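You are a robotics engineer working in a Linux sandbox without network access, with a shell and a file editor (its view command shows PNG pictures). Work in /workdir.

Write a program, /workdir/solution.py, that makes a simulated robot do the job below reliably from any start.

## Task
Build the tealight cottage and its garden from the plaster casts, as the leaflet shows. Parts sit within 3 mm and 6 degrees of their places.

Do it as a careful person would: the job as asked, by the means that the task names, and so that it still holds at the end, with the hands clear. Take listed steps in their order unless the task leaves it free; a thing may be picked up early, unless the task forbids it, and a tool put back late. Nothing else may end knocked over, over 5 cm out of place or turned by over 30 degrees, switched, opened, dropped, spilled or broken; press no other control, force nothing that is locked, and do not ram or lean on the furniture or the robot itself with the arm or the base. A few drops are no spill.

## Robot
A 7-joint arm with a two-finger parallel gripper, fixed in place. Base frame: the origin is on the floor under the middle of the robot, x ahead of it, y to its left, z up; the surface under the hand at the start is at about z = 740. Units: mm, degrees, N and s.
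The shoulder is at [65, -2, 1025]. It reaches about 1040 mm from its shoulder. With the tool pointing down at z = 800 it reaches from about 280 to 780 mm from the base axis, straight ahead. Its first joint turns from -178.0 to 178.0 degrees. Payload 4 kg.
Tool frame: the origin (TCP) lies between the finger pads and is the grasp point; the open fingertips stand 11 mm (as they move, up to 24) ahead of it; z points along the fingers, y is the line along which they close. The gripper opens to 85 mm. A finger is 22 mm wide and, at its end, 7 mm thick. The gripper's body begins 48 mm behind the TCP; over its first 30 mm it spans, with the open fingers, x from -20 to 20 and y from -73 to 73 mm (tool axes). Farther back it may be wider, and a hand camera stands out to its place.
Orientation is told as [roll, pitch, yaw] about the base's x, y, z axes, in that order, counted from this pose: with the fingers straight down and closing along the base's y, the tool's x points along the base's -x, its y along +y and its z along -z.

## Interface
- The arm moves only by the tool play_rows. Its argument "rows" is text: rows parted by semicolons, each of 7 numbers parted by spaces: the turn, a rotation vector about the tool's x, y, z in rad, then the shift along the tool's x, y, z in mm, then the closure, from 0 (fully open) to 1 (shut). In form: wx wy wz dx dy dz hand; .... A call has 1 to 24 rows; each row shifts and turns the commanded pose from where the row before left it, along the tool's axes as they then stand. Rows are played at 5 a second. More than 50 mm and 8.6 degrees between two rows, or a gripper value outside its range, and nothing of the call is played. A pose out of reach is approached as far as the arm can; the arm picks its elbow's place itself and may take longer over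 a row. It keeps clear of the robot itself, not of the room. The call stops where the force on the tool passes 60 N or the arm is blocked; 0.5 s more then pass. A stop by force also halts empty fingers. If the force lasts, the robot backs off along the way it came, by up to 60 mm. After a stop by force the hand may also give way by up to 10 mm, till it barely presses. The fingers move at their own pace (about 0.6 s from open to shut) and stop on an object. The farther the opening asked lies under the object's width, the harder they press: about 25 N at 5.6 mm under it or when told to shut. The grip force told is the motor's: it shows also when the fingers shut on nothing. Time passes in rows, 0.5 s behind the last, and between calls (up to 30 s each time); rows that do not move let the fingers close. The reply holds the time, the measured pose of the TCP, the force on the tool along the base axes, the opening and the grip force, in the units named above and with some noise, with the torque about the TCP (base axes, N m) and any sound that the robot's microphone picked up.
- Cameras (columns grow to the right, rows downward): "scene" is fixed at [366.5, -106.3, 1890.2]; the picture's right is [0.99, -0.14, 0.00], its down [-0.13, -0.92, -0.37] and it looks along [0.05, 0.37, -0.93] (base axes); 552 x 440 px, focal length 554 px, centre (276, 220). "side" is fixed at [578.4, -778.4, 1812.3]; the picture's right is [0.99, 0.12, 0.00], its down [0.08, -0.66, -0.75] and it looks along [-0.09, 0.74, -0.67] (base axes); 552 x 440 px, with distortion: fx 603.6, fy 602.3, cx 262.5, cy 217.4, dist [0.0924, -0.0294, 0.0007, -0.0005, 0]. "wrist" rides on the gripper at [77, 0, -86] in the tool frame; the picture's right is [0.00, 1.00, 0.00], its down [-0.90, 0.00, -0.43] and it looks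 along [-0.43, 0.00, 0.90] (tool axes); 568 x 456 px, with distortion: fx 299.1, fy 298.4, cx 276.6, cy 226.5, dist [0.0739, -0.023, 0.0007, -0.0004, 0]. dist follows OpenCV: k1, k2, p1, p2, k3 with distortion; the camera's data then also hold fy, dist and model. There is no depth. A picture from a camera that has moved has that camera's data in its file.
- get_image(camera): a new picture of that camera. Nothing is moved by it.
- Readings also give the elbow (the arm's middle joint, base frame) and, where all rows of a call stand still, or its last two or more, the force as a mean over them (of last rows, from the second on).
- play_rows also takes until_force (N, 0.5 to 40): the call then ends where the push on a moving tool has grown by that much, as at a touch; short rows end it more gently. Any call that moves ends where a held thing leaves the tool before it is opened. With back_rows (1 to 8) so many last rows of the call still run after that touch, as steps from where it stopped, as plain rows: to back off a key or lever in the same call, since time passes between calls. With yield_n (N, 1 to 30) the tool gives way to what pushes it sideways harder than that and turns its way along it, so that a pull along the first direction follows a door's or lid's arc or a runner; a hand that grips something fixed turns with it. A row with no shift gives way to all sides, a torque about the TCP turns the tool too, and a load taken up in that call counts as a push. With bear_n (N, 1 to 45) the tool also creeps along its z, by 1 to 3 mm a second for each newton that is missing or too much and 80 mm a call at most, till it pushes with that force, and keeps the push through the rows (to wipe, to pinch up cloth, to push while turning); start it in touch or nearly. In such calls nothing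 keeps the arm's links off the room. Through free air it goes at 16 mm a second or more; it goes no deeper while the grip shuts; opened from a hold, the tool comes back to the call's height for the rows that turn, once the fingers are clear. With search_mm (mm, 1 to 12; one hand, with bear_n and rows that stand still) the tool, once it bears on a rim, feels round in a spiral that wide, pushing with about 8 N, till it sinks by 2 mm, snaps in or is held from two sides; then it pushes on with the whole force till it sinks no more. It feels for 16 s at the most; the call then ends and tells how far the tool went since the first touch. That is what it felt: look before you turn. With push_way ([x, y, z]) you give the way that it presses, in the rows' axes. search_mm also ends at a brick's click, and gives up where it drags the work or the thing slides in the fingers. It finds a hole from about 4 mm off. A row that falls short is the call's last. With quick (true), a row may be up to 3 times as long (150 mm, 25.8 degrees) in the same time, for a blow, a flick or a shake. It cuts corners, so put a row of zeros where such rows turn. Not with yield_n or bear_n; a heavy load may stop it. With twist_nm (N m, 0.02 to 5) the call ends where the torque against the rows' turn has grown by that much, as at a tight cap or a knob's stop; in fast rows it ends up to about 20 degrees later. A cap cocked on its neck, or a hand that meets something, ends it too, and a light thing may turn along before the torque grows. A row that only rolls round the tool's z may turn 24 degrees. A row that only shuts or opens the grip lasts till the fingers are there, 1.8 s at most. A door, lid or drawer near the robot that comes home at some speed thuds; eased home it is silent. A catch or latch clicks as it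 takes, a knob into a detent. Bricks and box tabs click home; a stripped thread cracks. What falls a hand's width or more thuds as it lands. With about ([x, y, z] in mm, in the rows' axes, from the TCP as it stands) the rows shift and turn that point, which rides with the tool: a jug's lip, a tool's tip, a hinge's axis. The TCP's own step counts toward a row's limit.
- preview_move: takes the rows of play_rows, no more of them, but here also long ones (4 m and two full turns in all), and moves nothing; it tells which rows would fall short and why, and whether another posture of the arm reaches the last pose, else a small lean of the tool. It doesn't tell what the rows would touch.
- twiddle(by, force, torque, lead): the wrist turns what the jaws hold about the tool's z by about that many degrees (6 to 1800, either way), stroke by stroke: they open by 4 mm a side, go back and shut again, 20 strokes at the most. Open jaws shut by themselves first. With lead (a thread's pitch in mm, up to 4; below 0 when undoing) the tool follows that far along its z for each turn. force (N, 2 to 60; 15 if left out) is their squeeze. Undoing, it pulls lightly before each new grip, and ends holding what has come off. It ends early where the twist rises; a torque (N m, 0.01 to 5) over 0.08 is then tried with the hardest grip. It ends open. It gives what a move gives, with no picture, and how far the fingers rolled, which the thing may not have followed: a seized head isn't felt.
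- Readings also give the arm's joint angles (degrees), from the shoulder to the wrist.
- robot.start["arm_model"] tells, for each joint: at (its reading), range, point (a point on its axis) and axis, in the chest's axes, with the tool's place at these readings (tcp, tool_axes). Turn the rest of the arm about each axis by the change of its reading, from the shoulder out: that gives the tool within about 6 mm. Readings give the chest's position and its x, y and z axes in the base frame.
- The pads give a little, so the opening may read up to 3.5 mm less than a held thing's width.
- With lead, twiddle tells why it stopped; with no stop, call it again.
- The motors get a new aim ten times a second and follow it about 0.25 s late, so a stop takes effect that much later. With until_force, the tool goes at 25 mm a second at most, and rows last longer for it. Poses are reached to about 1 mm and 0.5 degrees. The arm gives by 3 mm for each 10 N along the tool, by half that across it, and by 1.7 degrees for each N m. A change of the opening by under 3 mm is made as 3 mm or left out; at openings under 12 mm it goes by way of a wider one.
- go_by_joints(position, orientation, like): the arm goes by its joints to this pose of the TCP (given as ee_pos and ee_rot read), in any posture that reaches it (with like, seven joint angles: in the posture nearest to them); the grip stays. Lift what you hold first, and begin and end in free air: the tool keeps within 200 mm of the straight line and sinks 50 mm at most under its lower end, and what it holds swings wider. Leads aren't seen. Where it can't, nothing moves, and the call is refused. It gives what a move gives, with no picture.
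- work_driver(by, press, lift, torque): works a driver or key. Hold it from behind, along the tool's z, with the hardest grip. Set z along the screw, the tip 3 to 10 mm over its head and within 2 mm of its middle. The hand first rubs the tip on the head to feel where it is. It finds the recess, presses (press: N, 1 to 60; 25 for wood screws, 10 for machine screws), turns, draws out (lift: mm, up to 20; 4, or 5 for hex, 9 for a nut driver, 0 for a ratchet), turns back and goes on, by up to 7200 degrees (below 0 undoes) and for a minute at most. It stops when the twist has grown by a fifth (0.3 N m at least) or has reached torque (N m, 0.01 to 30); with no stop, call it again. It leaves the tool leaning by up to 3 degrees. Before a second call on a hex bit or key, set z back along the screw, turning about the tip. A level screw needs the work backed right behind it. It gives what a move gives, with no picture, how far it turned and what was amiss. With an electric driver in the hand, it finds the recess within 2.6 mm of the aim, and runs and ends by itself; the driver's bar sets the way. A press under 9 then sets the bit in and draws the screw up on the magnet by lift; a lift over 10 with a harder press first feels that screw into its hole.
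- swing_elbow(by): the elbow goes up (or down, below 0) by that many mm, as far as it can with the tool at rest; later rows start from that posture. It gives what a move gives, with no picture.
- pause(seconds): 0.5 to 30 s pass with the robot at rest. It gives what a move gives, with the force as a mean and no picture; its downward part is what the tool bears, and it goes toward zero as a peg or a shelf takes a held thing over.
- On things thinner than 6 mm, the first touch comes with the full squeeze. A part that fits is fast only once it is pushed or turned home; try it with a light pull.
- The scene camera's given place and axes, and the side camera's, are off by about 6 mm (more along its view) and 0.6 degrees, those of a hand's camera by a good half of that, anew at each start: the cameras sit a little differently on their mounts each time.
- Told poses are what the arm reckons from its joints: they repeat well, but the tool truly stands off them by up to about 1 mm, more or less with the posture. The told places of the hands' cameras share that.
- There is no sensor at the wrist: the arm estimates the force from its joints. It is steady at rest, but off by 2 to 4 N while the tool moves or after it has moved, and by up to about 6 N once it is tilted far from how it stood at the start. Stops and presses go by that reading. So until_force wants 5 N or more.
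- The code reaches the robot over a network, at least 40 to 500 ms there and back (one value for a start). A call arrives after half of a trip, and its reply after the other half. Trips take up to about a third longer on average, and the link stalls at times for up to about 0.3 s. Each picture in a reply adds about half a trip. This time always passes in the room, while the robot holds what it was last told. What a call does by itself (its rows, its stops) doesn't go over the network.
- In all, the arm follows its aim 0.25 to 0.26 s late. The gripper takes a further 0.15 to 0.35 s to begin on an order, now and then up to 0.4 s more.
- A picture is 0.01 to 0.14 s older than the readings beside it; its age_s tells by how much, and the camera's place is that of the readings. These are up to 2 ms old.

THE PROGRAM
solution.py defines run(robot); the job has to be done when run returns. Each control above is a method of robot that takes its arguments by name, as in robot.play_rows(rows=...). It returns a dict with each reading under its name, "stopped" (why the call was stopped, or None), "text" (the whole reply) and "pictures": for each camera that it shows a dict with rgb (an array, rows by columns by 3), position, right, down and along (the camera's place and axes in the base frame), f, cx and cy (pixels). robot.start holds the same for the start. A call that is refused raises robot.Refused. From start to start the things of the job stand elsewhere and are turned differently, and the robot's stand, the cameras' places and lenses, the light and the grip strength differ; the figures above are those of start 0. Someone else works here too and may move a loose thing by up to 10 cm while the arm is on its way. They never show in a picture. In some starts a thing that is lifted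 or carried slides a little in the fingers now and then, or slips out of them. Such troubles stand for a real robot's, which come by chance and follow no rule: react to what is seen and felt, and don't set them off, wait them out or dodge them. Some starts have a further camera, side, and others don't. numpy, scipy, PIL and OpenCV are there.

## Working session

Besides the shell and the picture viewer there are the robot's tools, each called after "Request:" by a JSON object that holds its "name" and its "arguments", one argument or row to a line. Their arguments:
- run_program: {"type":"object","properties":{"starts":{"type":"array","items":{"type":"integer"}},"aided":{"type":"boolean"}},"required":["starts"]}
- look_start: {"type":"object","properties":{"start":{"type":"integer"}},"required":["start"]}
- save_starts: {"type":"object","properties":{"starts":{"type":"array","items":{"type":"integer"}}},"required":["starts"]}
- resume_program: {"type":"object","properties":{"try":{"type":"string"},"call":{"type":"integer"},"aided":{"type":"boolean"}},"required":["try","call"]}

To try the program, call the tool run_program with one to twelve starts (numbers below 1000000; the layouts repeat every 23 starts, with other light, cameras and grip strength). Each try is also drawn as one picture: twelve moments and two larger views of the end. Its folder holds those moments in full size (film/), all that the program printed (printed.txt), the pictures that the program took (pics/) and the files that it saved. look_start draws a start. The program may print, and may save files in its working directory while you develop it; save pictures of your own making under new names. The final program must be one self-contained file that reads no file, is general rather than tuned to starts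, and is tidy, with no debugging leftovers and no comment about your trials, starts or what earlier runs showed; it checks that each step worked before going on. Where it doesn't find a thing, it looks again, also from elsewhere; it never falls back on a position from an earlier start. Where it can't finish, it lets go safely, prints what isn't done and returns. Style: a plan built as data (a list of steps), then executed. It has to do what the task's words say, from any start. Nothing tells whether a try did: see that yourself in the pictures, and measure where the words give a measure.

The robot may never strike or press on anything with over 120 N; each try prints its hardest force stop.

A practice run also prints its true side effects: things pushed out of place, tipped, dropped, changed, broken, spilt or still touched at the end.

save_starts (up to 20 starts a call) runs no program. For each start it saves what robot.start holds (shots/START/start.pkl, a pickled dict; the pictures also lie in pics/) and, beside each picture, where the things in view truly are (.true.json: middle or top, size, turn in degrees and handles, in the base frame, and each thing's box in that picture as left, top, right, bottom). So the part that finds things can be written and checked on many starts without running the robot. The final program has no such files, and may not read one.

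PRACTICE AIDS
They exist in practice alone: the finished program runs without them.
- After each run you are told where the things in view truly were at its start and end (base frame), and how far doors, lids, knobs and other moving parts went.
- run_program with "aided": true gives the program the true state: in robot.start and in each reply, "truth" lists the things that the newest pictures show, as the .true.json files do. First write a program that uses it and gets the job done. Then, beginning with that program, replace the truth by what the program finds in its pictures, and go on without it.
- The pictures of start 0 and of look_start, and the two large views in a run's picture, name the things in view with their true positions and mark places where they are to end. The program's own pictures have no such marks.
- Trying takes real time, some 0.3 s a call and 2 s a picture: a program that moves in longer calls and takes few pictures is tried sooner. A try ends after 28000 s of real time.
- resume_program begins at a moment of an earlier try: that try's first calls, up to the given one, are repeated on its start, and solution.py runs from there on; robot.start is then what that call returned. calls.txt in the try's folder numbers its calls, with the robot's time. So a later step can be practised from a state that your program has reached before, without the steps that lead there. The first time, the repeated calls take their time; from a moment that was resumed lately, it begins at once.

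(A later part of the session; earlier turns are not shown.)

```bash
cd /workdir && cat src/e_stray.py src/f_plan.py
```

```text
# ---------------------------------------------------------------- finding parts that have fallen

SEARCH_REACH = 130.0
DICE = np.random.default_rng(0)


def silhouette(view, thing):
    local = [apply(inv(view.T) @ thing.T, s.points) for s in thing.shape.material]
    return paint(np.zeros(view.rgb.shape[:2], np.uint8), [view.pixels(p) for p in local if p[:, 2].min() > 10], 1) > 0


def strangeness(view, kind, known, table, outline):
    """Per pixel: 1 where something unknown has the colour of a kind, below 0 where the table, the base or the
    rack seems to lie bare, and 0 where it can't be told."""
    tint = tints(view.rgb) - table
    rim = np.linspace(outline[:, 0], np.roll(outline[:, 0], 1, axis=0), 40).reshape(-1, 2)
    rim = apply(inv(view.T), np.c_[rim, np.full(len(rim), TABLE)])
    hidden = grown(paint(np.ones(tint.shape[:2], np.uint8), [view.pixels(rim[rim[:, 2] > 30])], 0), 8)
    marks = 1.0 * ((((tint - kind.tint) / TINT_SPREAD)[..., :2] ** 2).sum(-1) < 4)
    for thing in known:
        covered = silhouette(view, thing)
        if thing.kind in (BASE, RACK) and covered.any():
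            odd = tint - np.median(tint[covered], axis=0)
            marks[without_specks(covered & (odd[..., 0] > -0.07) & (np.abs(odd[..., 1]) < 0.1) & (odd[..., 2] < 0.3), 200)] = -0.3
            hidden |= grown(covered, 2) & grown(~covered, 2)
        else:
            hidden |= grown(covered, 2)
    marks[without_specks(is_table(tint), 200)] = -1
    marks[hidden] = np.minimum(marks[hidden], 0) / 3
    return cv2.GaussianBlur((marks * ~hand_mask(view)).astype(np.float32), (0, 0), 1.5)


@lru_cache(maxsize=None)
def skin(shape):
    """Points spread evenly over a shape's surface (about its centre), with their normals scaled to their areas."""
    triangles = np.vstack([s.points[s.hull.simplices] for s in shape.material])
    normals = np.vstack([s.hull.equations[:, :3] for s in shape.material])
    areas = np.linalg.norm(np.cross(triangles[:, 1] - triangles[:, 0], triangles[:, 2] - triangles[:, 0]), axis=1) / 2
    picks = DICE.choice(len(areas), 4000, p=areas / areas.sum())
    points, normals = np.einsum("nk,nkd->nd", DICE.dirichlet([1, 1, 1], 4000), triangles[picks]), normals[picks]
    outer = ~np.any([s.depth(points + 0.1 * normals) > 0 for s in shape.material], axis=0)
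    keys = np.c_[np.floor(points / np.sqrt(areas.sum() / 110)), np.round(normals)][outer]
    groups = np.unique(keys + 0.0, axis=0, return_inverse=True)[1].ravel() == np.arange(len(np.unique(keys + 0.0, axis=0)))[:, None]
    return groups @ points[outer] / groups.sum(1)[:, None] - shape.centre, groups @ normals[outer] * areas.sum() / 4000


def cover(shape, centres, rotations, views, marks):
    """For many poses of a shape: the sum of the marks in its outlines and the outlines' area, in mm²."""
    points, normals = (a @ rotations.transpose(0, 2, 1) for a in skin(shape))
    points = points + centres[:, None]
    total = area = 0.0
    for view, mark in zip(views, marks):
        pixels = view.project(points)
        shown = np.abs((normals * unit(view.eye - centres)[:, None]).sum(-1)) / 2
        total = total + (shown * view.sample(mark, pixels) * view.within(pixels)).sum(1)
        area = area + shown.sum(1)
    return total - 0.1 * area * np.maximum(TABLE - 1 - points[..., 2].min(1), 0), area


def edge_distances(view, mark):
    """How far each pixel lies from an edge of the marked area: a picture for each direction, one below the other."""
    near = grown(mark > 0.4, 4)
    return np.vstack([cv2.distanceTransform((~(near & (ridge > 0.25))).astype(np.uint8), cv2.DIST_L2, 3)
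                      for ridge in np.split(view.ridges, DIRECTIONS)]).clip(0, 100)


def contour(shape, centres, rotations, views, distances, reach):
    """For many poses of a shape: how well its edges lie on those of the pictures, from 0 to 1."""
    points, tangents, n1, n2, crease = shape.marks
    some = np.linspace(0, len(points) - 1, min(len(points), int(240 - 160 * crease.mean()))).astype(int)
    points, tangents, n1, n2 = (a[some] @ rotations.transpose(0, 2, 1) for a in (points - shape.centre, tangents, n1, n2))
    points, met, shown = points + centres[:, None], 0.0, 1e-6
    for view, distance in zip(views, distances):
        a, b = ((n * (view.eye - centres)[:, None]).sum(-1) > 0 for n in (n1, n2))
        poses, picks = np.nonzero((a != b) | a & crease[some] & (not shape.matt))
        pixels = view.project(points[poses, picks])
        way = view.project(points[poses, picks] + tangents[poses, picks]) - pixels
        weights = np.linalg.norm(way, axis=1) * view.within(pixels)
        x, y = np.clip(pixels + 0.5, 0, view.size - 1).astype(int).T
        layer = np.round(np.arctan2(-way[:, 0], way[:, 1]) / np.pi * DIRECTIONS).astype(int) % DIRECTIONS
        met = met + np.bincount(poses, weights / (1 + (distance[y + layer * view.size[1], x] / reach) ** 2), len(centres))
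        shown = shown + np.bincount(poses, weights, len(centres))
    return met / shown


def likely_poses(shape, place, views, marks):
    """Poses about a place that fill the marks and meet their edges, found by a swarm of random climbs."""
    def merit(centres, rotations, reach):
        total, area = cover(shape, centres, rotations, views, marks)
        return total / (area + usual_area) + contour(shape, centres, rotations, views, distances, reach)

    usual_area = len(views) * np.linalg.norm(skin(shape)[1], axis=1).sum() / 4
    distances = [edge_distances(view, mark) for view, mark in zip(views, marks)]
    steps = np.arange(-SEARCH_REACH, SEARCH_REACH, 4)
    cells = np.stack(np.meshgrid(place[0] + steps, place[1] + steps, TABLE + np.arange(3, 110, 4)), axis=-1)
    cells = cells.reshape(len(steps), -1, 3)
    shown = np.array([view.sample(mark, view.project(cells)) * view.within(view.project(cells)) for view, mark in zip(views, marks)])
    cells = cells[(shown.sum(0) > 1.2) & (shown.min(0) > -0.7)]
    if not len(cells):
        return []
    centres = cells[DICE.integers(len(cells), size=3000)]
    rotations = Rotation.from_quat(DICE.normal(size=(3000, 4))).as_matrix()
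    for count, rounds, stride, reach in ((3000, 2, 0.4, 8), (1000, 10, 0.25, 6), (350, 25, 0.14, 4), (100, 40, 0.06, 2.5)):
        merits = merit(centres, rotations, reach)
        best = np.argsort(-merits)[:count]
        centres, rotations, merits = centres[best], rotations[best], merits[best]
        for _ in range(rounds):
            moves = DICE.normal(size=(count, 6)) * DICE.uniform(0, stride, (count, 1))
            trial = centres + moves[:, :3] * shape.radius * 0.6, Rotation.from_rotvec(moves[:, 3:]).as_matrix() @ rotations
            new = merit(*trial, reach)
            better = new > merits
            centres[better], rotations[better], merits[better] = trial[0][better], trial[1][better], new[better]
    poses = []
    for k in np.argsort(-merits):
        T = pose(centres[k], rotations[k]) @ shift(*-shape.centre)
        if all(cKDTree(apply(other, shape.corners)).query(apply(T, shape.corners))[0].max() > 3.5 for other in poses):
            poses.append(T)
    return poses[:12]


def settled(shape, T):
    """A pose, brought to rest on the table or the rack where it nearly does so."""
    normals = Solid(shape.corners).planes[:, :3] @ T[:3, :3].T
    down = normals[normals[:, 2].argmin()]
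    if down[2] < -np.cos(np.radians(2.5)):
        T = about(apply(T, shape.centre), np.degrees(np.cross(UP, down))) @ T
    gap = min(apply(T, shape.corners)[:, 2].min() - [TABLE, TABLE + RACK.shape.corners[:, 2].max()], key=abs)
    return shift(z=-gap * (abs(gap) < 1.7)) @ T


def find_fallen(kind, place, views, known, table, outline):
    """Searches close pictures of a place for a part in any pose. Returns it, or None."""
    marks = [strangeness(view, kind, known, table, outline) for view in views]
    others, fits = [thing.body for thing in known if thing.kind], []
    for T in likely_poses(kind.shape, place, views, marks):
        fit = locate(kind, T, views, [4, 4, 4, 8, 8, 8], others, (7, 5, 3, 2, 2))
        total, area = cover(kind.shape, apply(fit.T, [kind.shape.centre]), fit.T[None, :3, :3], views, marks)
        trace("fallen", kind.name, round(fit.support, 2), round(fit.evidence), (total / area).round(2), apply(fit.T, kind.shape.centre).round(1), fit.T[2, :3].round(2))
        if total[0] > 0.1 * area[0] and fit.support > 0.55:
            fits.append(fit)
    if not fits:
        return None
    best = locate(kind, settled(kind.shape, surest(fits).T), views, [2, 2, 0, 0, 0, 3], others, (4, 2.5, 2))
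    trace("found", kind.name, round(best.support, 2), apply(best.T, kind.shape.centre).round(1), best.T[2, :3].round(2), show=(views[-1], kind.shape, best.T, others))
    return Thing(kind, best.T)
# ---------------------------------------------------------------- choosing grasps and ways

LEAST_GAP, EASY_GAP, TRAVEL_GAP = 1.0, 6.0, 12.0
JAW_PLAY = 12
SURROUNDINGS = np.array([spin((0, 0, angle)) @ (35, 0, 0) for angle in range(0, 360, 45)])
TABLE_TOP = Thing(None, np.eye(4), Shape([box(4000, 4000, (0, TABLE))]))


def blocks(shape, T):
    return [(apply(T, s.points), s.planes[:, :3] @ T[:3, :3].T, s.ways @ T[:3, :3].T) for s in shape.material]


def separation(a, b, sweep, enough):
    """At least how far apart two convex blocks stay while the first one is swept along."""
    def along(axes):
        pa, pb, moved = a[0] @ axes.T, b[0] @ axes.T, axes @ sweep
        return np.maximum(pb.min(0) - pa.max(0) - np.maximum(moved, 0), pa.min(0) + np.minimum(moved, 0) - pb.max(0)).max()

    apart = along(np.vstack([a[1], b[1]]))
    if apart < enough:
        axes = np.cross(np.vstack([a[2], unit(sweep)])[:, None], np.vstack([a[2], b[2]])).reshape(-1, 3)
        apart = max(apart, along(unit(np.vstack([axes, b[0].mean(0) - a[0].mean(0)]))))
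    return apart


class Room:
    """Things that a moving body has to keep clear of."""

    def __init__(self, things):
        self.things = things
        self.blocks = [block for thing in things for block in blocks(*thing.body)]
        self.low = np.array([block[0].min(0) for block in self.blocks])
        self.high = np.array([block[0].max(0) for block in self.blocks])

    def gap(self, shape, T, sweep=STILL, enough=EASY_GAP):
        least = enough
        for block in blocks(shape, T):
            low, high = block[0].min(0) + np.minimum(sweep, 0), block[0].max(0) + np.maximum(sweep, 0)
            for k in np.flatnonzero(((self.low < high + least) & (self.high > low - least)).all(axis=1)):
                least = min(least, separation(block, self.blocks[k], sweep, least))
                if least < LEAST_GAP:
                    return least
        return least

    @cached_property
    def feet(self):
        """The things' outlines as seen from above."""
        return [cv2.convexHull(apply(t.T, t.shape.corners)[:, :2].astype(np.float32)) for t in self.things if t is not TABLE_TOP]

    def hides(self, tool, points):
        """The share of some points that the hand camera can't see from a pose of the tool."""
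        eye = apply(tool, CAMERA_MOUNT[:3, 3])
        return np.any([t.shape.hides(apply(inv(t.T), eye), apply(inv(t.T), points)) for t in self.things], axis=0).mean()


class Grasp:
    """The tool's pose in a part's frame, the part's width there, and the middle of the contact (tool frame)."""

    def __init__(self, kind, tool, width, contact, cost=0.0):
        self.kind, self.tool, self.width, self.contact, self.cost = kind, tool, width, contact, cost
        self.opening = int(min(width + JAW_PLAY, WIDEST))

    @cached_property
    def fits(self):
        """Whether the hand gets round the part without touching it."""
        part = Room([Thing(self.kind, np.eye(4))])
        return all(part.gap(hand_shape(o), self.tool, -80 * self.tool[:3, 2], 2.0) >= LEAST_GAP
                   for o in (self.opening, int(self.width + 4)))


@lru_cache(maxsize=None)
def grasps(kind):
    """Many ways to lay the pads on a part; those with a small or lopsided contact cost more."""
    found = []
    for grip in kind.grips:
        if grip.width > WIDEST - 6:
            continue
        closing, plane = np.eye(3)[grip.axis], np.delete(np.eye(3), grip.axis, axis=0)
        face, pad, family = np.float32(grip.face), pad_outline(grip.width), []
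        for angle, (rank, spot), deep, aside in itertools.product(
                np.radians(np.arange(0, 360, 10)), enumerate(grip.spots), (1, 2.5, 4, 5.5, 7.5, 10, 14), (0, -4, 4, -8, 8)):
            ahead, across = np.array([np.sin(angle), np.cos(angle)]), np.array([np.cos(angle), -np.sin(angle)])
            origin = spot + ahead * (deep - fingertips(grip.width)) + across * aside
            area, overlap = cv2.intersectConvexConvex(np.float32(origin + pad @ [across, ahead]), face)
            if area > 10:
                family.append((min(area, 380), origin, ahead @ plane, overlap.reshape(-1, 2).mean(0),
                               0.25 * rank + 0.02 * abs(aside) + 0.01 * abs(deep - 9)))
        most = max(member[0] for member in family)
        for (area, origin, z, middle, cost), side in itertools.product(family, (1, -1)):
            if area > 0.3 * most:
                tool = pose(origin @ plane, np.array([np.cross(side * closing, z), side * closing, z]).T)
                found.append(Grasp(kind, tool, grip.width, apply(inv(tool), middle @ plane),
                                   grip.cost + cost + 3 * (1 - area / most) ** 1.5))
    return found


class Station:
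    """Where a part is taken or left: its poses there (any will do), the way it is drawn out, and what stands around.

    The tool may lean by about `easy_lean` degrees before that costs much. At the end of the arm's
    reach, the part itself may be tipped toward the robot by one of `tips`, about its point `pivot`;
    the open hand then also has to clear the part as it `stands`.
    """

    def __init__(self, arm, room, poses, lift, easy_lean, tips=(), pivot=STILL, stands=None):
        self.arm, self.room, self.lift, self.easy_lean, self.stands = arm, room, lift, easy_lean, stands
        outward = (poses[0][:3, 3] - arm.shoulder) * (1, 1, 0)
        tips = [0, *tips] if np.linalg.norm(outward) > arm.upper + arm.fore - 60 and len(poses) <= 4 else [0]
        self.poses = np.array([about(apply(T, pivot), tip * np.cross(unit(outward), UP)) @ T for tip in tips for T in poses])
        self.costs = np.repeat([tip and 0.8 + 0.25 * tip for tip in tips], len(poses))

    def estimate(self, tools):
        """Costs by reach, lean and turn alone, for each of some grasps (rows) and each of the poses (columns)."""
        T = self.poses[None] @ tools[:, None]
        leaning = np.degrees(np.arccos(np.clip(-T[..., 2, 2], -1, 1)))
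        turning = np.linalg.norm(T[..., :3, :3] - self.arm.pose[:3, :3], axis=(-2, -1))
        cost = self.costs + self.arm.strain(T) + (leaning / self.easy_lean) ** 2 + np.minimum(turning / 2, 0.15)
        return np.where((leaning < 62) & (self.arm.posture(shift(*self.lift) @ T).slack > 5), cost, np.inf)

    def choose(self, grasp, estimates, limit=np.inf):
        """The cheapest pose at which the hand has room with this grasp, and its cost."""
        best = (limit, None)
        for k in np.argsort(estimates):
            if estimates[k] >= best[0]:
                break
            T = self.poses[k] @ grasp.tool
            gap = self.room.gap(hand_shape(int(grasp.width)), T, self.lift)
            if gap >= LEAST_GAP:
                gap = self.room.gap(hand_shape(grasp.opening), T, -70 * T[:3, 2], gap)
            if gap >= LEAST_GAP and self.costs[k] and self.stands:
                gap = min(gap, 3 * Room([self.stands]).gap(hand_shape(grasp.opening), T, -70 * T[:3, 2], 2.0) - 2 * LEAST_GAP)
            if gap >= LEAST_GAP:
                middle = apply(self.poses[k], grasp.kind.shape.centre) + 0.2 * self.lift
                blind = self.room.hides(T, [middle]) + self.room.hides(T, middle + SURROUNDINGS)
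                cost = estimates[k] + 1.2 * (1 - gap / EASY_GAP) ** 2 + 1.5 * blind
                if cost < best[0]:
                    best = (cost, self.poses[k])
        return best

    def suit(self, grasp):
        return self.choose(grasp, self.estimate(grasp.tool[None])[0])


Move = namedtuple("Move", "cost grasp source target")


def best_move(kind, source, target, limit):
    """The cheapest grasp that serves at both stations, or None if all cost more than the limit."""
    options = grasps(kind)
    tools = np.array([grasp.tool for grasp in options])
    here, there = source.estimate(tools), target.estimate(tools)
    bounds = here.min(1) + there.min(1) + [grasp.cost for grasp in options]
    best = None
    for n in np.argsort(bounds):
        grasp = options[n]
        if bounds[n] >= limit - 0.1:
            break
        if grasp.fits:
            end_cost, end = target.choose(grasp, there[n], limit - grasp.cost - here[n].min())
            start_cost, start = source.choose(grasp, here[n], limit - grasp.cost - end_cost) if end is not None else (0, None)
            if start is not None:
                limit = grasp.cost + start_cost + end_cost
                best = Move(limit, grasp, start, end)
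    return best


def clear_way(path, bodies, room, margin):
    """Whether bodies that ride on the tool keep a margin all along a path."""
    return all(room.gap(shape, a @ T, b[:3, 3] - a[:3, 3], margin) >= margin
               for a, b in zip(path, path[1:] + path[-1:]) for shape, T in bodies)


def route(arm, goal, bodies, room, pace):
    """The lowest way from the tool's pose to a goal: up, round the robot, and down.

    A long way also stays above any loose thing, which may have been moved since it was seen.
    """
    start = arm.pose
    if np.linalg.norm((goal - start)[:2, 3]) > 60:
        room = Room(room.things + [Thing(None, shift(z=LOOSE_HEIGHT - TRAVEL_GAP / 2), TABLE_TOP.shape)])
    for level in min(start[2, 3], goal[2, 3]) + np.r_[0:120:20, 120:400:35]:
        a, b = (arm.within_reach(shift(z=level - T[2, 3]) @ T) if level > T[2, 3] else T for T in (start, goal))
        arc = [arm.within_reach(T) for T in arm.arc(a, b, arm.roll, pace)]
        if clear_way([a] + arc, bodies, room, TRAVEL_GAP):
            return line(start, a, 30 * pace) + arc + line(arc[-1], goal, 30 * pace)
    raise Trouble("there is no clear way")
```

```bash
cd /workdir && sed -n 1,330p src/g_build.py
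```

```text
# ---------------------------------------------------------------- building

SURVEY_HEIGHT = 1050.0
SURVEY_RINGS = [[(350, 30), (640, 20)], [(420, 23), (700, 17)], [(380, 26), (540, 22), (680, 19)]]
ATTEMPTS = 6
GATE = 1.5
TOUCH = 6.0
EASY_MOVE, HARDEST_MOVE, REGRASP_COST = 3.3, 9.3, 1.2


class Held(Thing):
    """A part in the hand. Its pose is in the tool's frame; `was` is the part as it stood before."""

    def __init__(self, was, grasp, T, taken_at):
        super().__init__(was.kind, T)
        self.was, self.grasp, self.first, self.taken_at = was, grasp, T, taken_at

    @property
    def steady(self):
        """Whether it has neither slid far nor swung between the pads."""
        contact = shift(*self.grasp.contact)
        moved = offset(contact, self.T @ inv(self.first) @ contact)
        return np.linalg.norm(moved[:3]) < 9 and abs(moved[4]) < 2.7


class Unsteady(Trouble):
    """The part is still in the hand, but has to be grasped anew."""


class Builder:
    """Keeps track of what stands where, and carries out the steps of the plan."""

    def __init__(self, robot):
        self.robot, self.arm = robot, Arm(robot)
        self.outline = table_outline(View(robot.start["pictures"]["scene"]))
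        self.rings = itertools.cycle(SURVEY_RINGS)
        self.calibrated = False
        self.base = self.rack = self.table = None
        self.loose, self.clutter = [], []
        self.built = {}
        self.held = None

    # What stands where. Built parts are kept in the base's frame and the held part in the tool's.

    def standing(self):
        return {step.name: Thing(step.kind, self.base.T @ T) for step, T in self.built.items()}

    def things(self, without=None):
        fixed = [thing for thing in (self.base, self.rack) if thing]
        return [t for t in fixed + list(self.standing().values()) + self.loose + self.clutter if t is not without]

    def room(self, without=None):
        return Room([TABLE_TOP] + self.things(without))

    def bodies(self, views, without=None):
        """What may hide edges in these pictures."""
        carried = [(self.held.shape, views[-1].tool @ self.held.T)] if self.held and without is not self.held else []
        return carried + [t.body for t in self.things(without) if t.kind and not (without and np.allclose(t.T, without.T))]

    def riders(self):
        return [(hand_shape(int(self.arm.opening)), np.eye(4))] + ([self.held.body] if self.held else [])

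    # Getting about and looking

    def travel(self, goal):
        if self.arm.twisted:
            self.rise()
        self.arm.move(route(self.arm, goal, self.riders(), self.room(), 0.6 if self.held else 1.0), rest=2)
        self.arm.raise_elbow()

    def rise(self):
        arm = self.arm
        arm.raise_elbow()
        stopped = arm.play(line(arm.pose, arm.within_reach(shift(z=SURVEY_HEIGHT - arm.pose[2, 3]) @ arm.pose)), rest=1)
        if stopped or arm.twisted:
            arm.unwind()

    def look_at(self, point, distance, earlier=()):
        """Takes a picture of a point, from a direction unlike those of the earlier pictures."""
        arm, room, options = self.arm, self.room(), []
        azimuth, now = heading(point - arm.shoulder), arm.polar(arm.pose, arm.roll)[5]
        for side, tilt, twist in itertools.product((0, -20, 20), range(-60, 11, 10), range(-135, 136, 45)):
            T = arm.from_polar([azimuth, 0, 0, side, tilt, twist])
            sight = (T @ CAMERA_MOUNT)[:3, :3] @ unit([0, -0.1, 1])
            T = shift(*(point - distance * sight - (T @ CAMERA_MOUNT)[:3, 3])) @ T
            slant = np.degrees(np.arccos(-sight[2]))
            alike = sum(np.exp(-(np.linalg.norm(sight - unit(point - view.eye)) / 0.45) ** 2) for view in earlier)
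            options.append((arm.strain(T) + ((slant - 20) / 18) ** 2 + 3 * alike + abs(side) / 60 + abs(twist - now) / 250, T))
        options = [T for cost, T in sorted(options, key=lambda option: option[0]) if np.isfinite(cost)]
        for height, T in itertools.product((60, 150), options):
            if not room.hides(T, [point + height * UP]) and clear_way([T], self.riders(), room, TRAVEL_GAP):
                self.travel(T)
                return arm.look()
        raise Trouble("there is no place to look from")

    def look_round(self, point, distance, count):
        views = []
        for _ in range(count):
            views.append(self.look_at(point, distance, views))
        return views

    def sweep(self):
        """Pictures from above the whole table, taken along rings round the robot; other rings each time."""
        arm, views = self.arm, []
        self.rise()
        arm.jaws(WIDEST)
        for radius, step in next(self.rings):
            stops = [arm.from_polar([azimuth, radius, SURVEY_HEIGHT, 0, -25.5, 0]) for azimuth in range(-150, 151, step)]
            stops = [T for T in stops if cv2.pointPolygonTest(self.outline, (T @ CAMERA_MOUNT)[:2, 3].tolist(), True) > -90]
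            if stops and np.linalg.norm((stops[-1] - arm.pose)[:3, 3]) < np.linalg.norm((stops[0] - arm.pose)[:3, 3]):
                stops.reverse()
            for T in stops:
                if arm.twisted:
                    arm.unwind()
                arm.move(arm.arc(arm.pose, T, arm.roll), rest=2)
                arm.raise_elbow()
                views.append(arm.look())
        return views

    def survey(self):
        """Lists all that stands on the table, and looks again while something is missing."""
        for _ in range(3):
            views = self.sweep()
            self.table = table_tint(views)
            try:
                self.place_base(views)
                self.take_stock(views)
                return
            except Trouble as trouble:
                print(f"Looking again: {trouble}.")
        if not self.calibrated:
            raise Trouble("the base was not found")

    def place_base(self, views):
        """Finds the base. The first time, it also calibrates the hand camera on it."""
        if self.calibrated and self.base_shows([most_central(views, self.base.centre)]):
            return
        chart = Chart(views, self.table)
        found = chart.find([BASE])
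        if not found:
            raise Trouble("the base was not found")
        guesses = [found[0].T, found[0].T @ BASE.twins[0]]
        self.base = Thing(BASE, max(guesses, key=lambda T: T[:3, 0] @ (self.base or found[0]).T[:3, 0]))
        self.rack, self.loose, self.clutter = None, [], chart.leaflet(self.arm.shoulder) + chart.clutter()
        if self.calibrated:
            return self.pin_down(self.base, self.look_round(self.base.centre, 300, 3))
        azimuth, radius = self.arm.polar(self.base.T)[:2]
        near = []
        for twist in (-135, -45, 45, 135):
            self.travel(self.arm.from_polar([azimuth, min(radius, 640), TABLE + 130, 0, 0, twist]))
            near.append(self.arm.look())
        near.append(self.look_at(self.base.centre, 230, near))
        support, T, correction = calibrate(views, near, self.base.T)
        trace("calibrated", round(support, 2), offset(np.eye(4), correction).round(2))
        if support < 0.75:
            raise Lost(self.base)
        self.base.T, self.arm.correction, self.calibrated = T, correction, True
        for view in views:
            view.T = view.told @ correction

    def take_stock(self, views):
        """Finds the rack, the parts that are still needed, and the clutter."""
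        chart = Chart(views, self.table)
        for thing in [self.base, *self.standing().values()]:
            chart.explain(thing)
        wanted = [step.kind for step in PLAN if step not in self.built]
        leaflet = chart.leaflet(self.arm.shoulder)
        self.rack, self.loose = next(iter(chart.find([RACK])), None), []
        self.clutter = leaflet + chart.clutter()
        if self.rack and set(wanted) & set(RACKED):
            close = self.look_round(self.rack.centre + 20 * UP, 270, 3)
            self.rack.T = locate(RACK, self.rack.T, close, [5, 5, 0, 0, 0, 4], reaches=(10, 6, 4, 2, 2)).T
            self.loose = racked_parts(self.rack, close, wanted)
        for thing in self.loose:
            chart.explain(thing)
        self.loose += chart.find(lacking(wanted, self.loose))
        self.clutter = leaflet + chart.clutter()
        trace("stock", len(self.clutter), [(t.kind.name, *t.centre[:2].round(), round(lean(t.T))) for t in self.loose])
        if lacking(wanted, self.loose):
            raise Trouble("no " + ", ".join(kind.name for kind in lacking(wanted, self.loose)) + " in sight")

    def pin_down(self, thing, views):
        """Refines a loose part's pose. Returns whether that pose clearly beats those that look like it."""
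        kind, others = thing.kind, self.bodies(views, thing)
        corners, sigmas = kind.shape.corners, [5, 5, 0.2, 0.1, 0.1, 8]
        guesses = [shift(z=apply(thing.T, corners)[:, 2].min() - apply(T, corners)[:, 2].min()) @ T for T in lookalikes(kind, thing.T)]
        step = np.degrees(3.5 / np.linalg.norm((apply(thing.T, corners) - thing.centre)[:, :2], axis=1).max())
        yaws = [0] if len(views) > 1 or kind.turns is ROUND and lean(thing.T) < 1 else step * np.arange(-2, 3)
        for reaches in ((7, 4, 2.5, 2), (14, 10, 7, 4, 2.5, 2)):
            fits = [surest(locate(kind, about(thing.centre, yaw * UP) @ T, views, sigmas, others, reaches) for yaw in yaws) for T in guesses]
            best = surest(fits)
            clear = all(fit is best or fit.evidence < best.evidence - 8 for fit in fits)
            other = locate(kind, lengthwise(kind, best.T, views, others, 2 * reaches[0]), views, sigmas, others, (3, 2, 2))
            best = other if other.support > best.support + 0.08 else best
            trace("pin", kind.name, round(best.support, 2), np.round([f.evidence for f in fits]), offset(thing.T, best.T).round(1), show=(views[-1], kind.shape, best.T, others))
            if best.support > 0.6:
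                thing.T = best.T
                return clear and best.support > 0.68
        raise Lost(thing)

    def examine(self, thing, views):
        """Pins a part down, with further pictures from elsewhere while it is unclear."""
        while len(views) < 4:
            with contextlib.suppress(Lost):
                if self.pin_down(thing, views):
                    return
            views.append(self.look_at(thing.centre, 200, views))
        self.pin_down(thing, views)

    # Choosing what to do

    def source(self, thing, room):
        poses = [thing.T @ turn(z=angle) for angle in thing.kind.turns]
        return Station(self.arm, room, poses, 40 * UP, 45, (2, 4, 7, 10, 14, 18),
                       STILL if thing.kind in RACKED else thing.shape.centre, thing)

    def target(self, step, room):
        place = self.base.T @ step.place
        poses = [place @ turn(z=angle) for angle in step.kind.turns]
        return Station(self.arm, room, poses, (step.depth + 15) * place[:3, :3] @ step.way, 25, (1.5, 3, 4.5, 6, 8))

    def free_spot(self, thing, room):
        """A bare spot on the table within easy reach, as near to a thing as may be."""
        azimuth, options = self.arm.polar(thing.T)[0], []
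        for turned, radius in itertools.product(range(-90, 91, 4), range(380, 641, 20)):
            spot = self.arm.from_polar([azimuth + turned, radius, TABLE, 0, 0, 0])[:3, 3]
            free = min([cv2.pointPolygonTest(self.outline, spot[:2].tolist(), True)]
                       + [-cv2.pointPolygonTest(foot, spot[:2].tolist(), True) for foot in room.feet])
            short = max(thing.shape.radius + 55 - free, 0)
            options.append((short / 10 + np.linalg.norm(spot - thing.centre) / 250 + abs(radius - 520) / 150, tuple(spot)))
        return shift(*min(options)[1])

    def free_slots(self, kind):
        """The poses in which a part of this kind could stand in the rack."""
        slots = [self.rack.T @ slot for slot in SLOTS] if self.rack and kind in RACKED else []
        return [T @ turn(z=angle) for T in slots for angle in kind.turns
                if all(np.linalg.norm((thing.centre - T[:3, 3])[:2]) > 25 for thing in self.loose)]

    def next_move(self, thing, step):
        """A move straight to the part's place, or else one to a spot where it can be grasped better."""
        kind, room = thing.kind, self.room(thing)
        source, target = self.source(thing, room), self.target(step, room)
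        direct = best_move(kind, source, target, HARDEST_MOVE)
        best = (direct.cost if direct else 2 * HARDEST_MOVE, direct, True)
        if best[0] > EASY_MOVE:
            spot = self.free_spot(thing, room)
            for yaw in range(0, 360, 360 if kind.turns is ROUND else 45):
                bench = self.source(Thing(kind, spot @ turn(z=yaw)), room)
                onward = best_move(kind, bench, target, min(best[0] - REGRASP_COST, HARDEST_MOVE))
                first = onward and best_move(kind, source, bench, min(best[0] - REGRASP_COST - onward.cost, HARDEST_MOVE))
                if first:
                    best = (first.cost + onward.cost + REGRASP_COST, first, False)
        return best

    # Taking and setting

    def hover(self, thing, tool, farthest=120):
        """The tool drawn back from a grasp till it is above the part."""
        rise = apply(thing.T, thing.shape.corners)[:, 2].max() + 12 - apply(tool, hand_shape(40).corners)[:, 2].min()
        return self.arm.within_reach(tool @ shift(z=-np.clip(rise / -tool[2, 2], 35, farthest)))

    def take(self, thing, step):
        """Looks closely at a part, grasps and lifts it. Returns the move that it was grasped for."""
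        arm, views = self.arm, []
        for _ in range(6):
            _, move, final = self.next_move(thing, step)
            if not move:
                raise Trouble("no grasp suits it")
            above = self.hover(thing, move.source @ move.grasp.tool)
            if views and np.linalg.norm(offset(arm.pose, above)) < 14:
                break
            if abs(arm.opening - move.grasp.opening) > 3:
                arm.jaws(move.grasp.opening)
            self.travel(above)
            views.append(arm.look())
            self.examine(thing, views)
        else:
            raise Lost(thing)
        grasp, tool = move.grasp, move.source @ move.grasp.tool
        thing.T = likest(thing.kind, thing.T, move.source)
        trace("grasp", final, round(move.cost, 1), grasp.width, "lean", round(180 - lean(tool)), round(180 - lean(move.target @ grasp.tool)), "tips", round(lean(move.source)), round(lean(move.target)))
        if abs(arm.opening - grasp.opening) > 3:
            arm.jaws(grasp.opening)
        arm.move(line(arm.pose, self.hover(thing, tool)), rest=0)
        arm.move(line(arm.pose, tool, 5), until_force=TOUCH + 3)
        if np.linalg.norm(offset(tool, arm.pose)[:3]) > 0.8:
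            arm.move([arm.nearest(tool, [grasp.contact], [1], tool[:3, 2])])
        views.append(arm.look())
        support, T, _ = locate(thing.kind, thing.T, views[-1:], [1, 1, 0.2, 0.1, 0.1, 1], self.bodies(views, thing), (4, 2.5, 2))
        trace("between", round(support, 2), offset(thing.T, T).round(2), offset(tool, arm.pose).round(2), show=(views[-1], thing.shape, T, ()))
        if support < 0.4:
            raise Lost(thing)
        inside = inv(arm.pose) @ T
        arm.grip(grasp.width)
        trace("opening", arm.opening, arm.squeeze, arm.force)
        if not arm.holds(grasp.width):
            raise Trouble("the fingers did not close on it as expected")
        slip = offset(np.eye(4), inside @ grasp.tool) * (1, 0, 1, 0, 1, 0)
        self.loose.remove(thing)
        self.held = Held(thing, grasp, nudge(slip) @ inv(grasp.tool), arm.pose)
        arm.move(line(arm.pose, shift(z=30) @ arm.pose, 10), rest=2)
        self.check_hold(arm.look())
        return move, final

    def check_hold(self, view):
        """Measures how the part sits between the fingers, and returns its pose in the tool's frame."""
        held, others, readings = self.held, self.bodies([view], self.held), []
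        if not self.arm.carries:
            raise Trouble("the part has slipped out of the fingers")
        downs = [0] + [np.degrees(np.arctan2(-T[2, 0], -T[2, 2])) for T in (held.taken_at, view.tool)]
        for doubt, (merit, slip) in zip((0, 0.14, 0.27), slips(view, held.shape, held.T, held.grasp.contact, downs, others)):
            support, T, _ = locate(held.kind, view.tool @ slip @ held.T, [view], [0.3, 0.3, 0.2, 0.3, 0.2, 0.3], others,
                                   (4, 2.5, 2, 2), view.tool @ shift(*held.grasp.contact))
            readings.append((merit + support - doubt, support, slip, T))
            if readings[-1][0] > 1.1:
                break
        merit, support, slip, T = max(readings, key=lambda reading: reading[0])
        trace("hold" if np.allclose(slip, np.eye(4)) else "hold SLID", round(support, 2), np.round([r[0] for r in readings], 2), offset(np.eye(4), slip)[::2].round(1), offset(view.tool @ slip @ held.T, T), show=(view, held.shape, T, others))
        if support > 0.38:
            held.T = slip @ held.T
            if held.steady and self.arm.holds(held.grasp.width):
                return inv(view.tool) @ T
        raise Unsteady("it has shifted in the fingers")

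    def base_shows(self, views):
        """Whether the base shows where it was last seen; if so, its pose is brought up to date."""
        others, fits = self.bodies(views, self.base), []
        for x, y in lattice((0, -2, 2), (0, -2, 2)):
            fits.append(locate(BASE, self.base.T @ shift(x, y), views, [2, 2, 0.7, 0.15, 0.15, 1], others, (6, 3, 2, 2)))
            if fits[-1].support > 0.8:
```

```bash
cd /workdir && sed -n '331,$p' src/g_build.py
```

```text
                break
        support, T, _ = surest(fits)
        trace("base", round(support, 2), offset(self.base.T, T).round(2))
        if support > 0.5:
            self.base.T = T
        return support > 0.5

    def sight(self, step, turned):
        """Looks at the held part and its place. Returns the tool's pose that seats it."""
        view = self.arm.look()
        hold = self.check_hold(view)
        if not self.base_shows([view]):
            raise Lost(self.base)
        place = self.base.T @ step.place
        if step.guides:
            tops, moves = [], []
            for name in step.guides:
                guide = self.standing()[name]
                support, T, _ = locate(guide.kind, guide.T, [view], [0.4, 0.4, 0.1, 0.2, 0.2, 0.7], self.bodies([view], guide), (3, 2, 2))
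                top = (0, 0, guide.shape.corners[:, 2].max() - 7)
                nominal = apply(self.base.T @ STEPS[name].place, top)
                tops.append(nominal)
                moves.append((apply(T, top) - nominal) * (1, 1, 0))
                trace("guide", name, round(support, 2), (moves[-1] @ self.base.T[:3, :3]).round(2), show=(view, guide.shape, T, self.bodies([view], guide)))
            between = tops[-1] - tops[0]
            yaw = wrap(heading(between + moves[-1] - moves[0]) - heading(between))
            place = shift(*np.mean(moves, axis=0)) @ pose(place[:3, 3], spin((0, 0, yaw)) @ place[:3, :3])
        return place @ turned @ inv(hold)

    def insert(self, step, move):
        """Carries the held part to its place and lets it down into it."""
        arm, way = self.arm, (self.base.T @ step.place)[:3, :3] @ step.way
        turned = inv(self.base.T @ step.place) @ move.target
        self.travel(shift(*way * (step.depth + 15)) @ move.target @ inv(self.held.T))
        corners = step.kind.shape.corners
        low, high = corners[corners[:, 2] < 1].min(0), corners[corners[:, 2] < 1].max(0)
        outline = [(x, y, z) for z in (0, step.depth) for x in (low[0], high[0]) for y in (low[1], high[1])]
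        tipped = np.tan(np.radians(lean(turned)))
        weights, drop = np.repeat([1, 0.15], 4), max(step.depth - 2 / max(tipped, 0.01), 0)
        near_enough = drop + np.clip(step.depth - 4.5, 1.5, 7)
        for attempt in range(4):
            for looks in range(6):
                seat, points = self.sight(step, turned), apply(self.held.T, outline)
                gate = shift(*way * (step.depth + GATE)) @ seat
                miss = (apply(arm.pose, points[:4]) - apply(gate, points[:4])).mean(0)
                trace("miss", (miss @ self.base.T[:3, :3]).round(2), offset(gate, arm.pose)[3:].round(2), "stray %.2f" % stray(arm.pose, gate, points, weights, way))
                aim = arm.nearest(gate, points, weights, way)
                now, best = (stray(T, gate, points, weights, way) for T in (arm.pose, aim))
                if abs(miss @ way) < 1.1 and now < max(best + 0.06, 0.2 + 0.03 * looks):
                    break
                arm.move(line(arm.pose, shift(*way * 2) @ aim, 6) + [shift(*way) @ aim, aim], rest=2)
            start, left = arm.pose, (arm.pose[:3, 3] - seat[:3, 3]) @ way - max(drop, 0.4)
            depths = sorted({*np.arange(1, min(left, 5.5)), *np.arange(8, left - 6, 4), *np.arange(left, max(left - 4.5, 5.5), -1), left})
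            stopped = arm.play([shift(*-way * depth) @ start for depth in depths], rest=1, until_force=TOUCH)
            miss = (apply(arm.pose, points[:4]) - apply(seat, points[:4])).mean(0)
            trace("pressed", stopped, arm.force, miss @ self.base.T[:3, :3], "depth", step.depth)
            if attempt and miss @ way > max(near_enough, step.depth - 4):
                stopped = arm.play([], rest=2, bear_n=TOUCH, search_mm=2, push_way=(-way @ arm.pose[:3, :3]).tolist())
                miss = (apply(arm.pose, points[:4]) - apply(seat, points[:4])).mean(0)
                trace("felt", stopped, arm.force, miss @ self.base.T[:3, :3], "depth", step.depth)
            if miss @ way < near_enough:
                return
            arm.move(line(arm.pose, shift(*way * (step.depth + GATE + 2 - miss @ way)) @ arm.pose, 6), rest=2)
        raise Trouble("it does not go in")

    def set_down(self, target):
        """Stands the held part on the table or in a slot of the rack."""
        arm, kind = self.arm, self.held.kind
        self.travel(shift(z=28) @ target @ inv(self.held.T))
        with contextlib.suppress(Unsteady):
            self.check_hold(arm.look())
        for aside in (0, 1, -1, 0) if kind in RACKED else (0,):
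            tool = target @ shift(y=aside) @ inv(self.held.T)
            arm.move(line(arm.pose, shift(z=26) @ tool, 6))
            arm.play([shift(z=z) @ tool for z in np.r_[24:4:-2, 4:-2.5:-0.7]], rest=1, until_force=TOUCH)
            trace("down", (arm.pose - tool)[:3, 3], arm.force)
            if arm.pose[2, 3] < tool[2, 3] + 7:
                break
        self.let_go()
        return Thing(kind, target)

    def put_back(self):
        """Sets the held part down where it was taken, or else wherever the hand has room."""
        arm, held, room = self.arm, self.held, self.room()
        kind, part = held.kind, Thing(held.kind, arm.pose @ held.T)
        grasp = Grasp(kind, inv(held.T), held.grasp.width, held.grasp.contact)

        def suiting(poses):
            return Station(arm, room, poses, 40 * UP, 45).suit(grasp)[1] if poses else None

        origin = held.taken_at @ held.first
        if np.linalg.norm((origin - self.base.T)[:2, 3]) > BASE.shape.radius and suiting([origin]) is not None:
            self.set_down(origin)
            return held.was
        spot = self.free_spot(part, room)
        poses = [spot @ turn(z=yaw) @ rest for rest in kind.rests for yaw in range(0, 360, 30)]
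        as_held = pose(spot[:3, 3] - apply(pose(rotation=part.T[:3, :3]), kind.shape.corners).min(0) * UP, part.T[:3, :3])
        return self.set_down(next((T for T in map(suiting, (self.free_slots(kind), poses[:12], poses)) if T is not None), as_held))

    def let_go(self):
        """Opens the hand and draws it back."""
        arm = self.arm
        thing = Thing(self.held.kind, arm.pose @ self.held.T)
        arm.jaws(self.held.grasp.opening)
        self.held = None
        arm.move(line(arm.pose, self.hover(thing, arm.pose, 70), 15), rest=2)

    def sits(self, step, views):
        """Whether a part shows in its place. If it shows beside it or turned wrongly, it counts as loose again."""
        place = Thing(step.kind, self.base.T @ step.place)
        others = self.bodies(views, place)
        fits = [locate(step.kind, T, views, [1.5, 1.5, 1.5, 1.5, 1.5, 2], others, (5, 3, 2, 2)) for T in lookalikes(step.kind, place.T)]
        support, T, _ = surest(fits) if surest(fits).evidence > fits[0].evidence + 5 else fits[0]
        miss = offset(place.T, T)
        trace("verify", step.name, round(support, 2), miss.round(2), np.round([f.evidence for f in fits]), show=(views[-1], place.shape, T, others))
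        if support > 0.45 and np.linalg.norm(miss[:3]) < 2.5 and np.linalg.norm(miss[3:]) < 5:
            return True
        if support > 0.6:
            self.loose.append(Thing(step.kind, T))
        return False

    def carry_out(self, step):
        for _ in range(6):
            parts = [thing for thing in self.loose if thing.kind is step.kind]
            if not parts:
                raise Trouble("no such part was found")
            in_the_way = [thing for thing in parts if np.linalg.norm((thing.T - self.base.T @ step.place)[:3, 3]) < 20]
            try:
                move, final = self.take(min(in_the_way or parts, key=lambda thing: self.next_move(thing, step)[0]), step)
                if not final:
                    self.loose.append(self.set_down(move.target))
                    continue
                self.insert(step, move)
            except Unsteady as trouble:
                print(f"{step.name}: {trouble}.")
                trace("UNSTEADY")
                self.loose.append(self.put_back())
                continue
            self.let_go()
            views, known = [self.arm.look()], len(self.loose)
            if not self.base_shows(views):
                raise Lost(self.base)
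            if self.sits(step, views):
                self.built[step] = step.place
                return
            if len(self.loose) == known:
                break
        raise Trouble("it does not sit in its place")

    def free_hand(self):
        """Sets down whatever the hand still holds, and leaves it open."""
        arm = self.arm
        arm.play([], rest=3)
        if self.held and arm.carries:
            arm.play(line(arm.pose, shift(z=30) @ arm.pose, 10))
            with contextlib.suppress(Trouble):
                self.put_back()
        if self.held and arm.carries:
            arm.play(line(arm.pose, shift(z=TABLE - arm.pose[2, 3]) @ arm.pose, 5), until_force=TOUCH)
        self.held = None
        arm.jaws(min(arm.opening + JAW_PLAY, WIDEST))

    def see_through(self, step):
        """Carries out a step; after a mishap it takes stock anew and tries again."""
        for attempt in range(ATTEMPTS):
            try:
                if attempt:
                    self.free_hand()
                    self.survey()
                return self.carry_out(step)
            except (Trouble, self.robot.Refused) as trouble:
                print(f"{step.name}: {trouble}.")
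                trace("TROUBLE", trouble)
        raise Trouble(f"the {step.name} could not be set")

    def inspect(self):
        """Looks the cottage over. Returns the steps whose parts show to be out of place, and counts them as undone.

        The outermost parts tell of those that they cover and rest on.
        """
        views = self.look_round(self.base.centre + 50 * UP, 280, 4)
        if not self.base_shows(views):
            self.survey()
            views = self.look_round(self.base.centre + 50 * UP, 280, 4)
        faulty = []
        for step, thing in zip(list(self.built), self.standing().values()):
            shown = sum(view.edges_of(*thing.body, self.bodies([view], thing))[3].sum() for view in views)
            trace("shown", step.name, round(shown))
            if step.kind in OUTERMOST and shown > 40 and not self.sits(step, views):
                faulty.append(step)
        for step in faulty:
            del self.built[step]
        return faulty

    def retire(self):
        """Frees the hand and lifts it clear of the work."""
        for action in (self.free_hand, self.rise):
            with contextlib.suppress(Trouble, self.robot.Refused):
                action()


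class Lost(Trouble):
    """A thing is not where it was last seen."""

    def __init__(self, thing):
        super().__init__(f"the {thing.kind.name} is not where it was")
        self.thing = thing


def most_central(views, point):
    return min(views, key=lambda view: np.linalg.norm(view.project(point) - view.size * (0.5, 0.4)))


def surest(sightings):
    return max(sightings, key=lambda sighting: sighting.evidence)


def likest(kind, T, other):
    """Of the poses in which a part looks the same, the one nearest to another pose."""
    return min((T @ turn(z=angle) for angle in kind.turns), key=lambda same: np.linalg.norm(offset(same, other)[3:]))


def lacking(kinds, things):
    return list((Counter(kinds) - Counter(thing.kind for thing in things)).elements())


def run(robot):
    builder = Builder(robot)
    try:
        builder.arm.gauge_strength()
        builder.survey()
        for step in PLAN:
            builder.see_through(step)
        for step in builder.inspect():
            builder.see_through(step)
    except (Trouble, robot.Refused) as trouble:
        print(f"Stopping: {trouble}.")
    builder.retire()
    undone = [step.name for step in PLAN if step not in builder.built]
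    print("Not done: " + ", ".join(undone) + "." if undone else "The cottage and its garden are built.")
```

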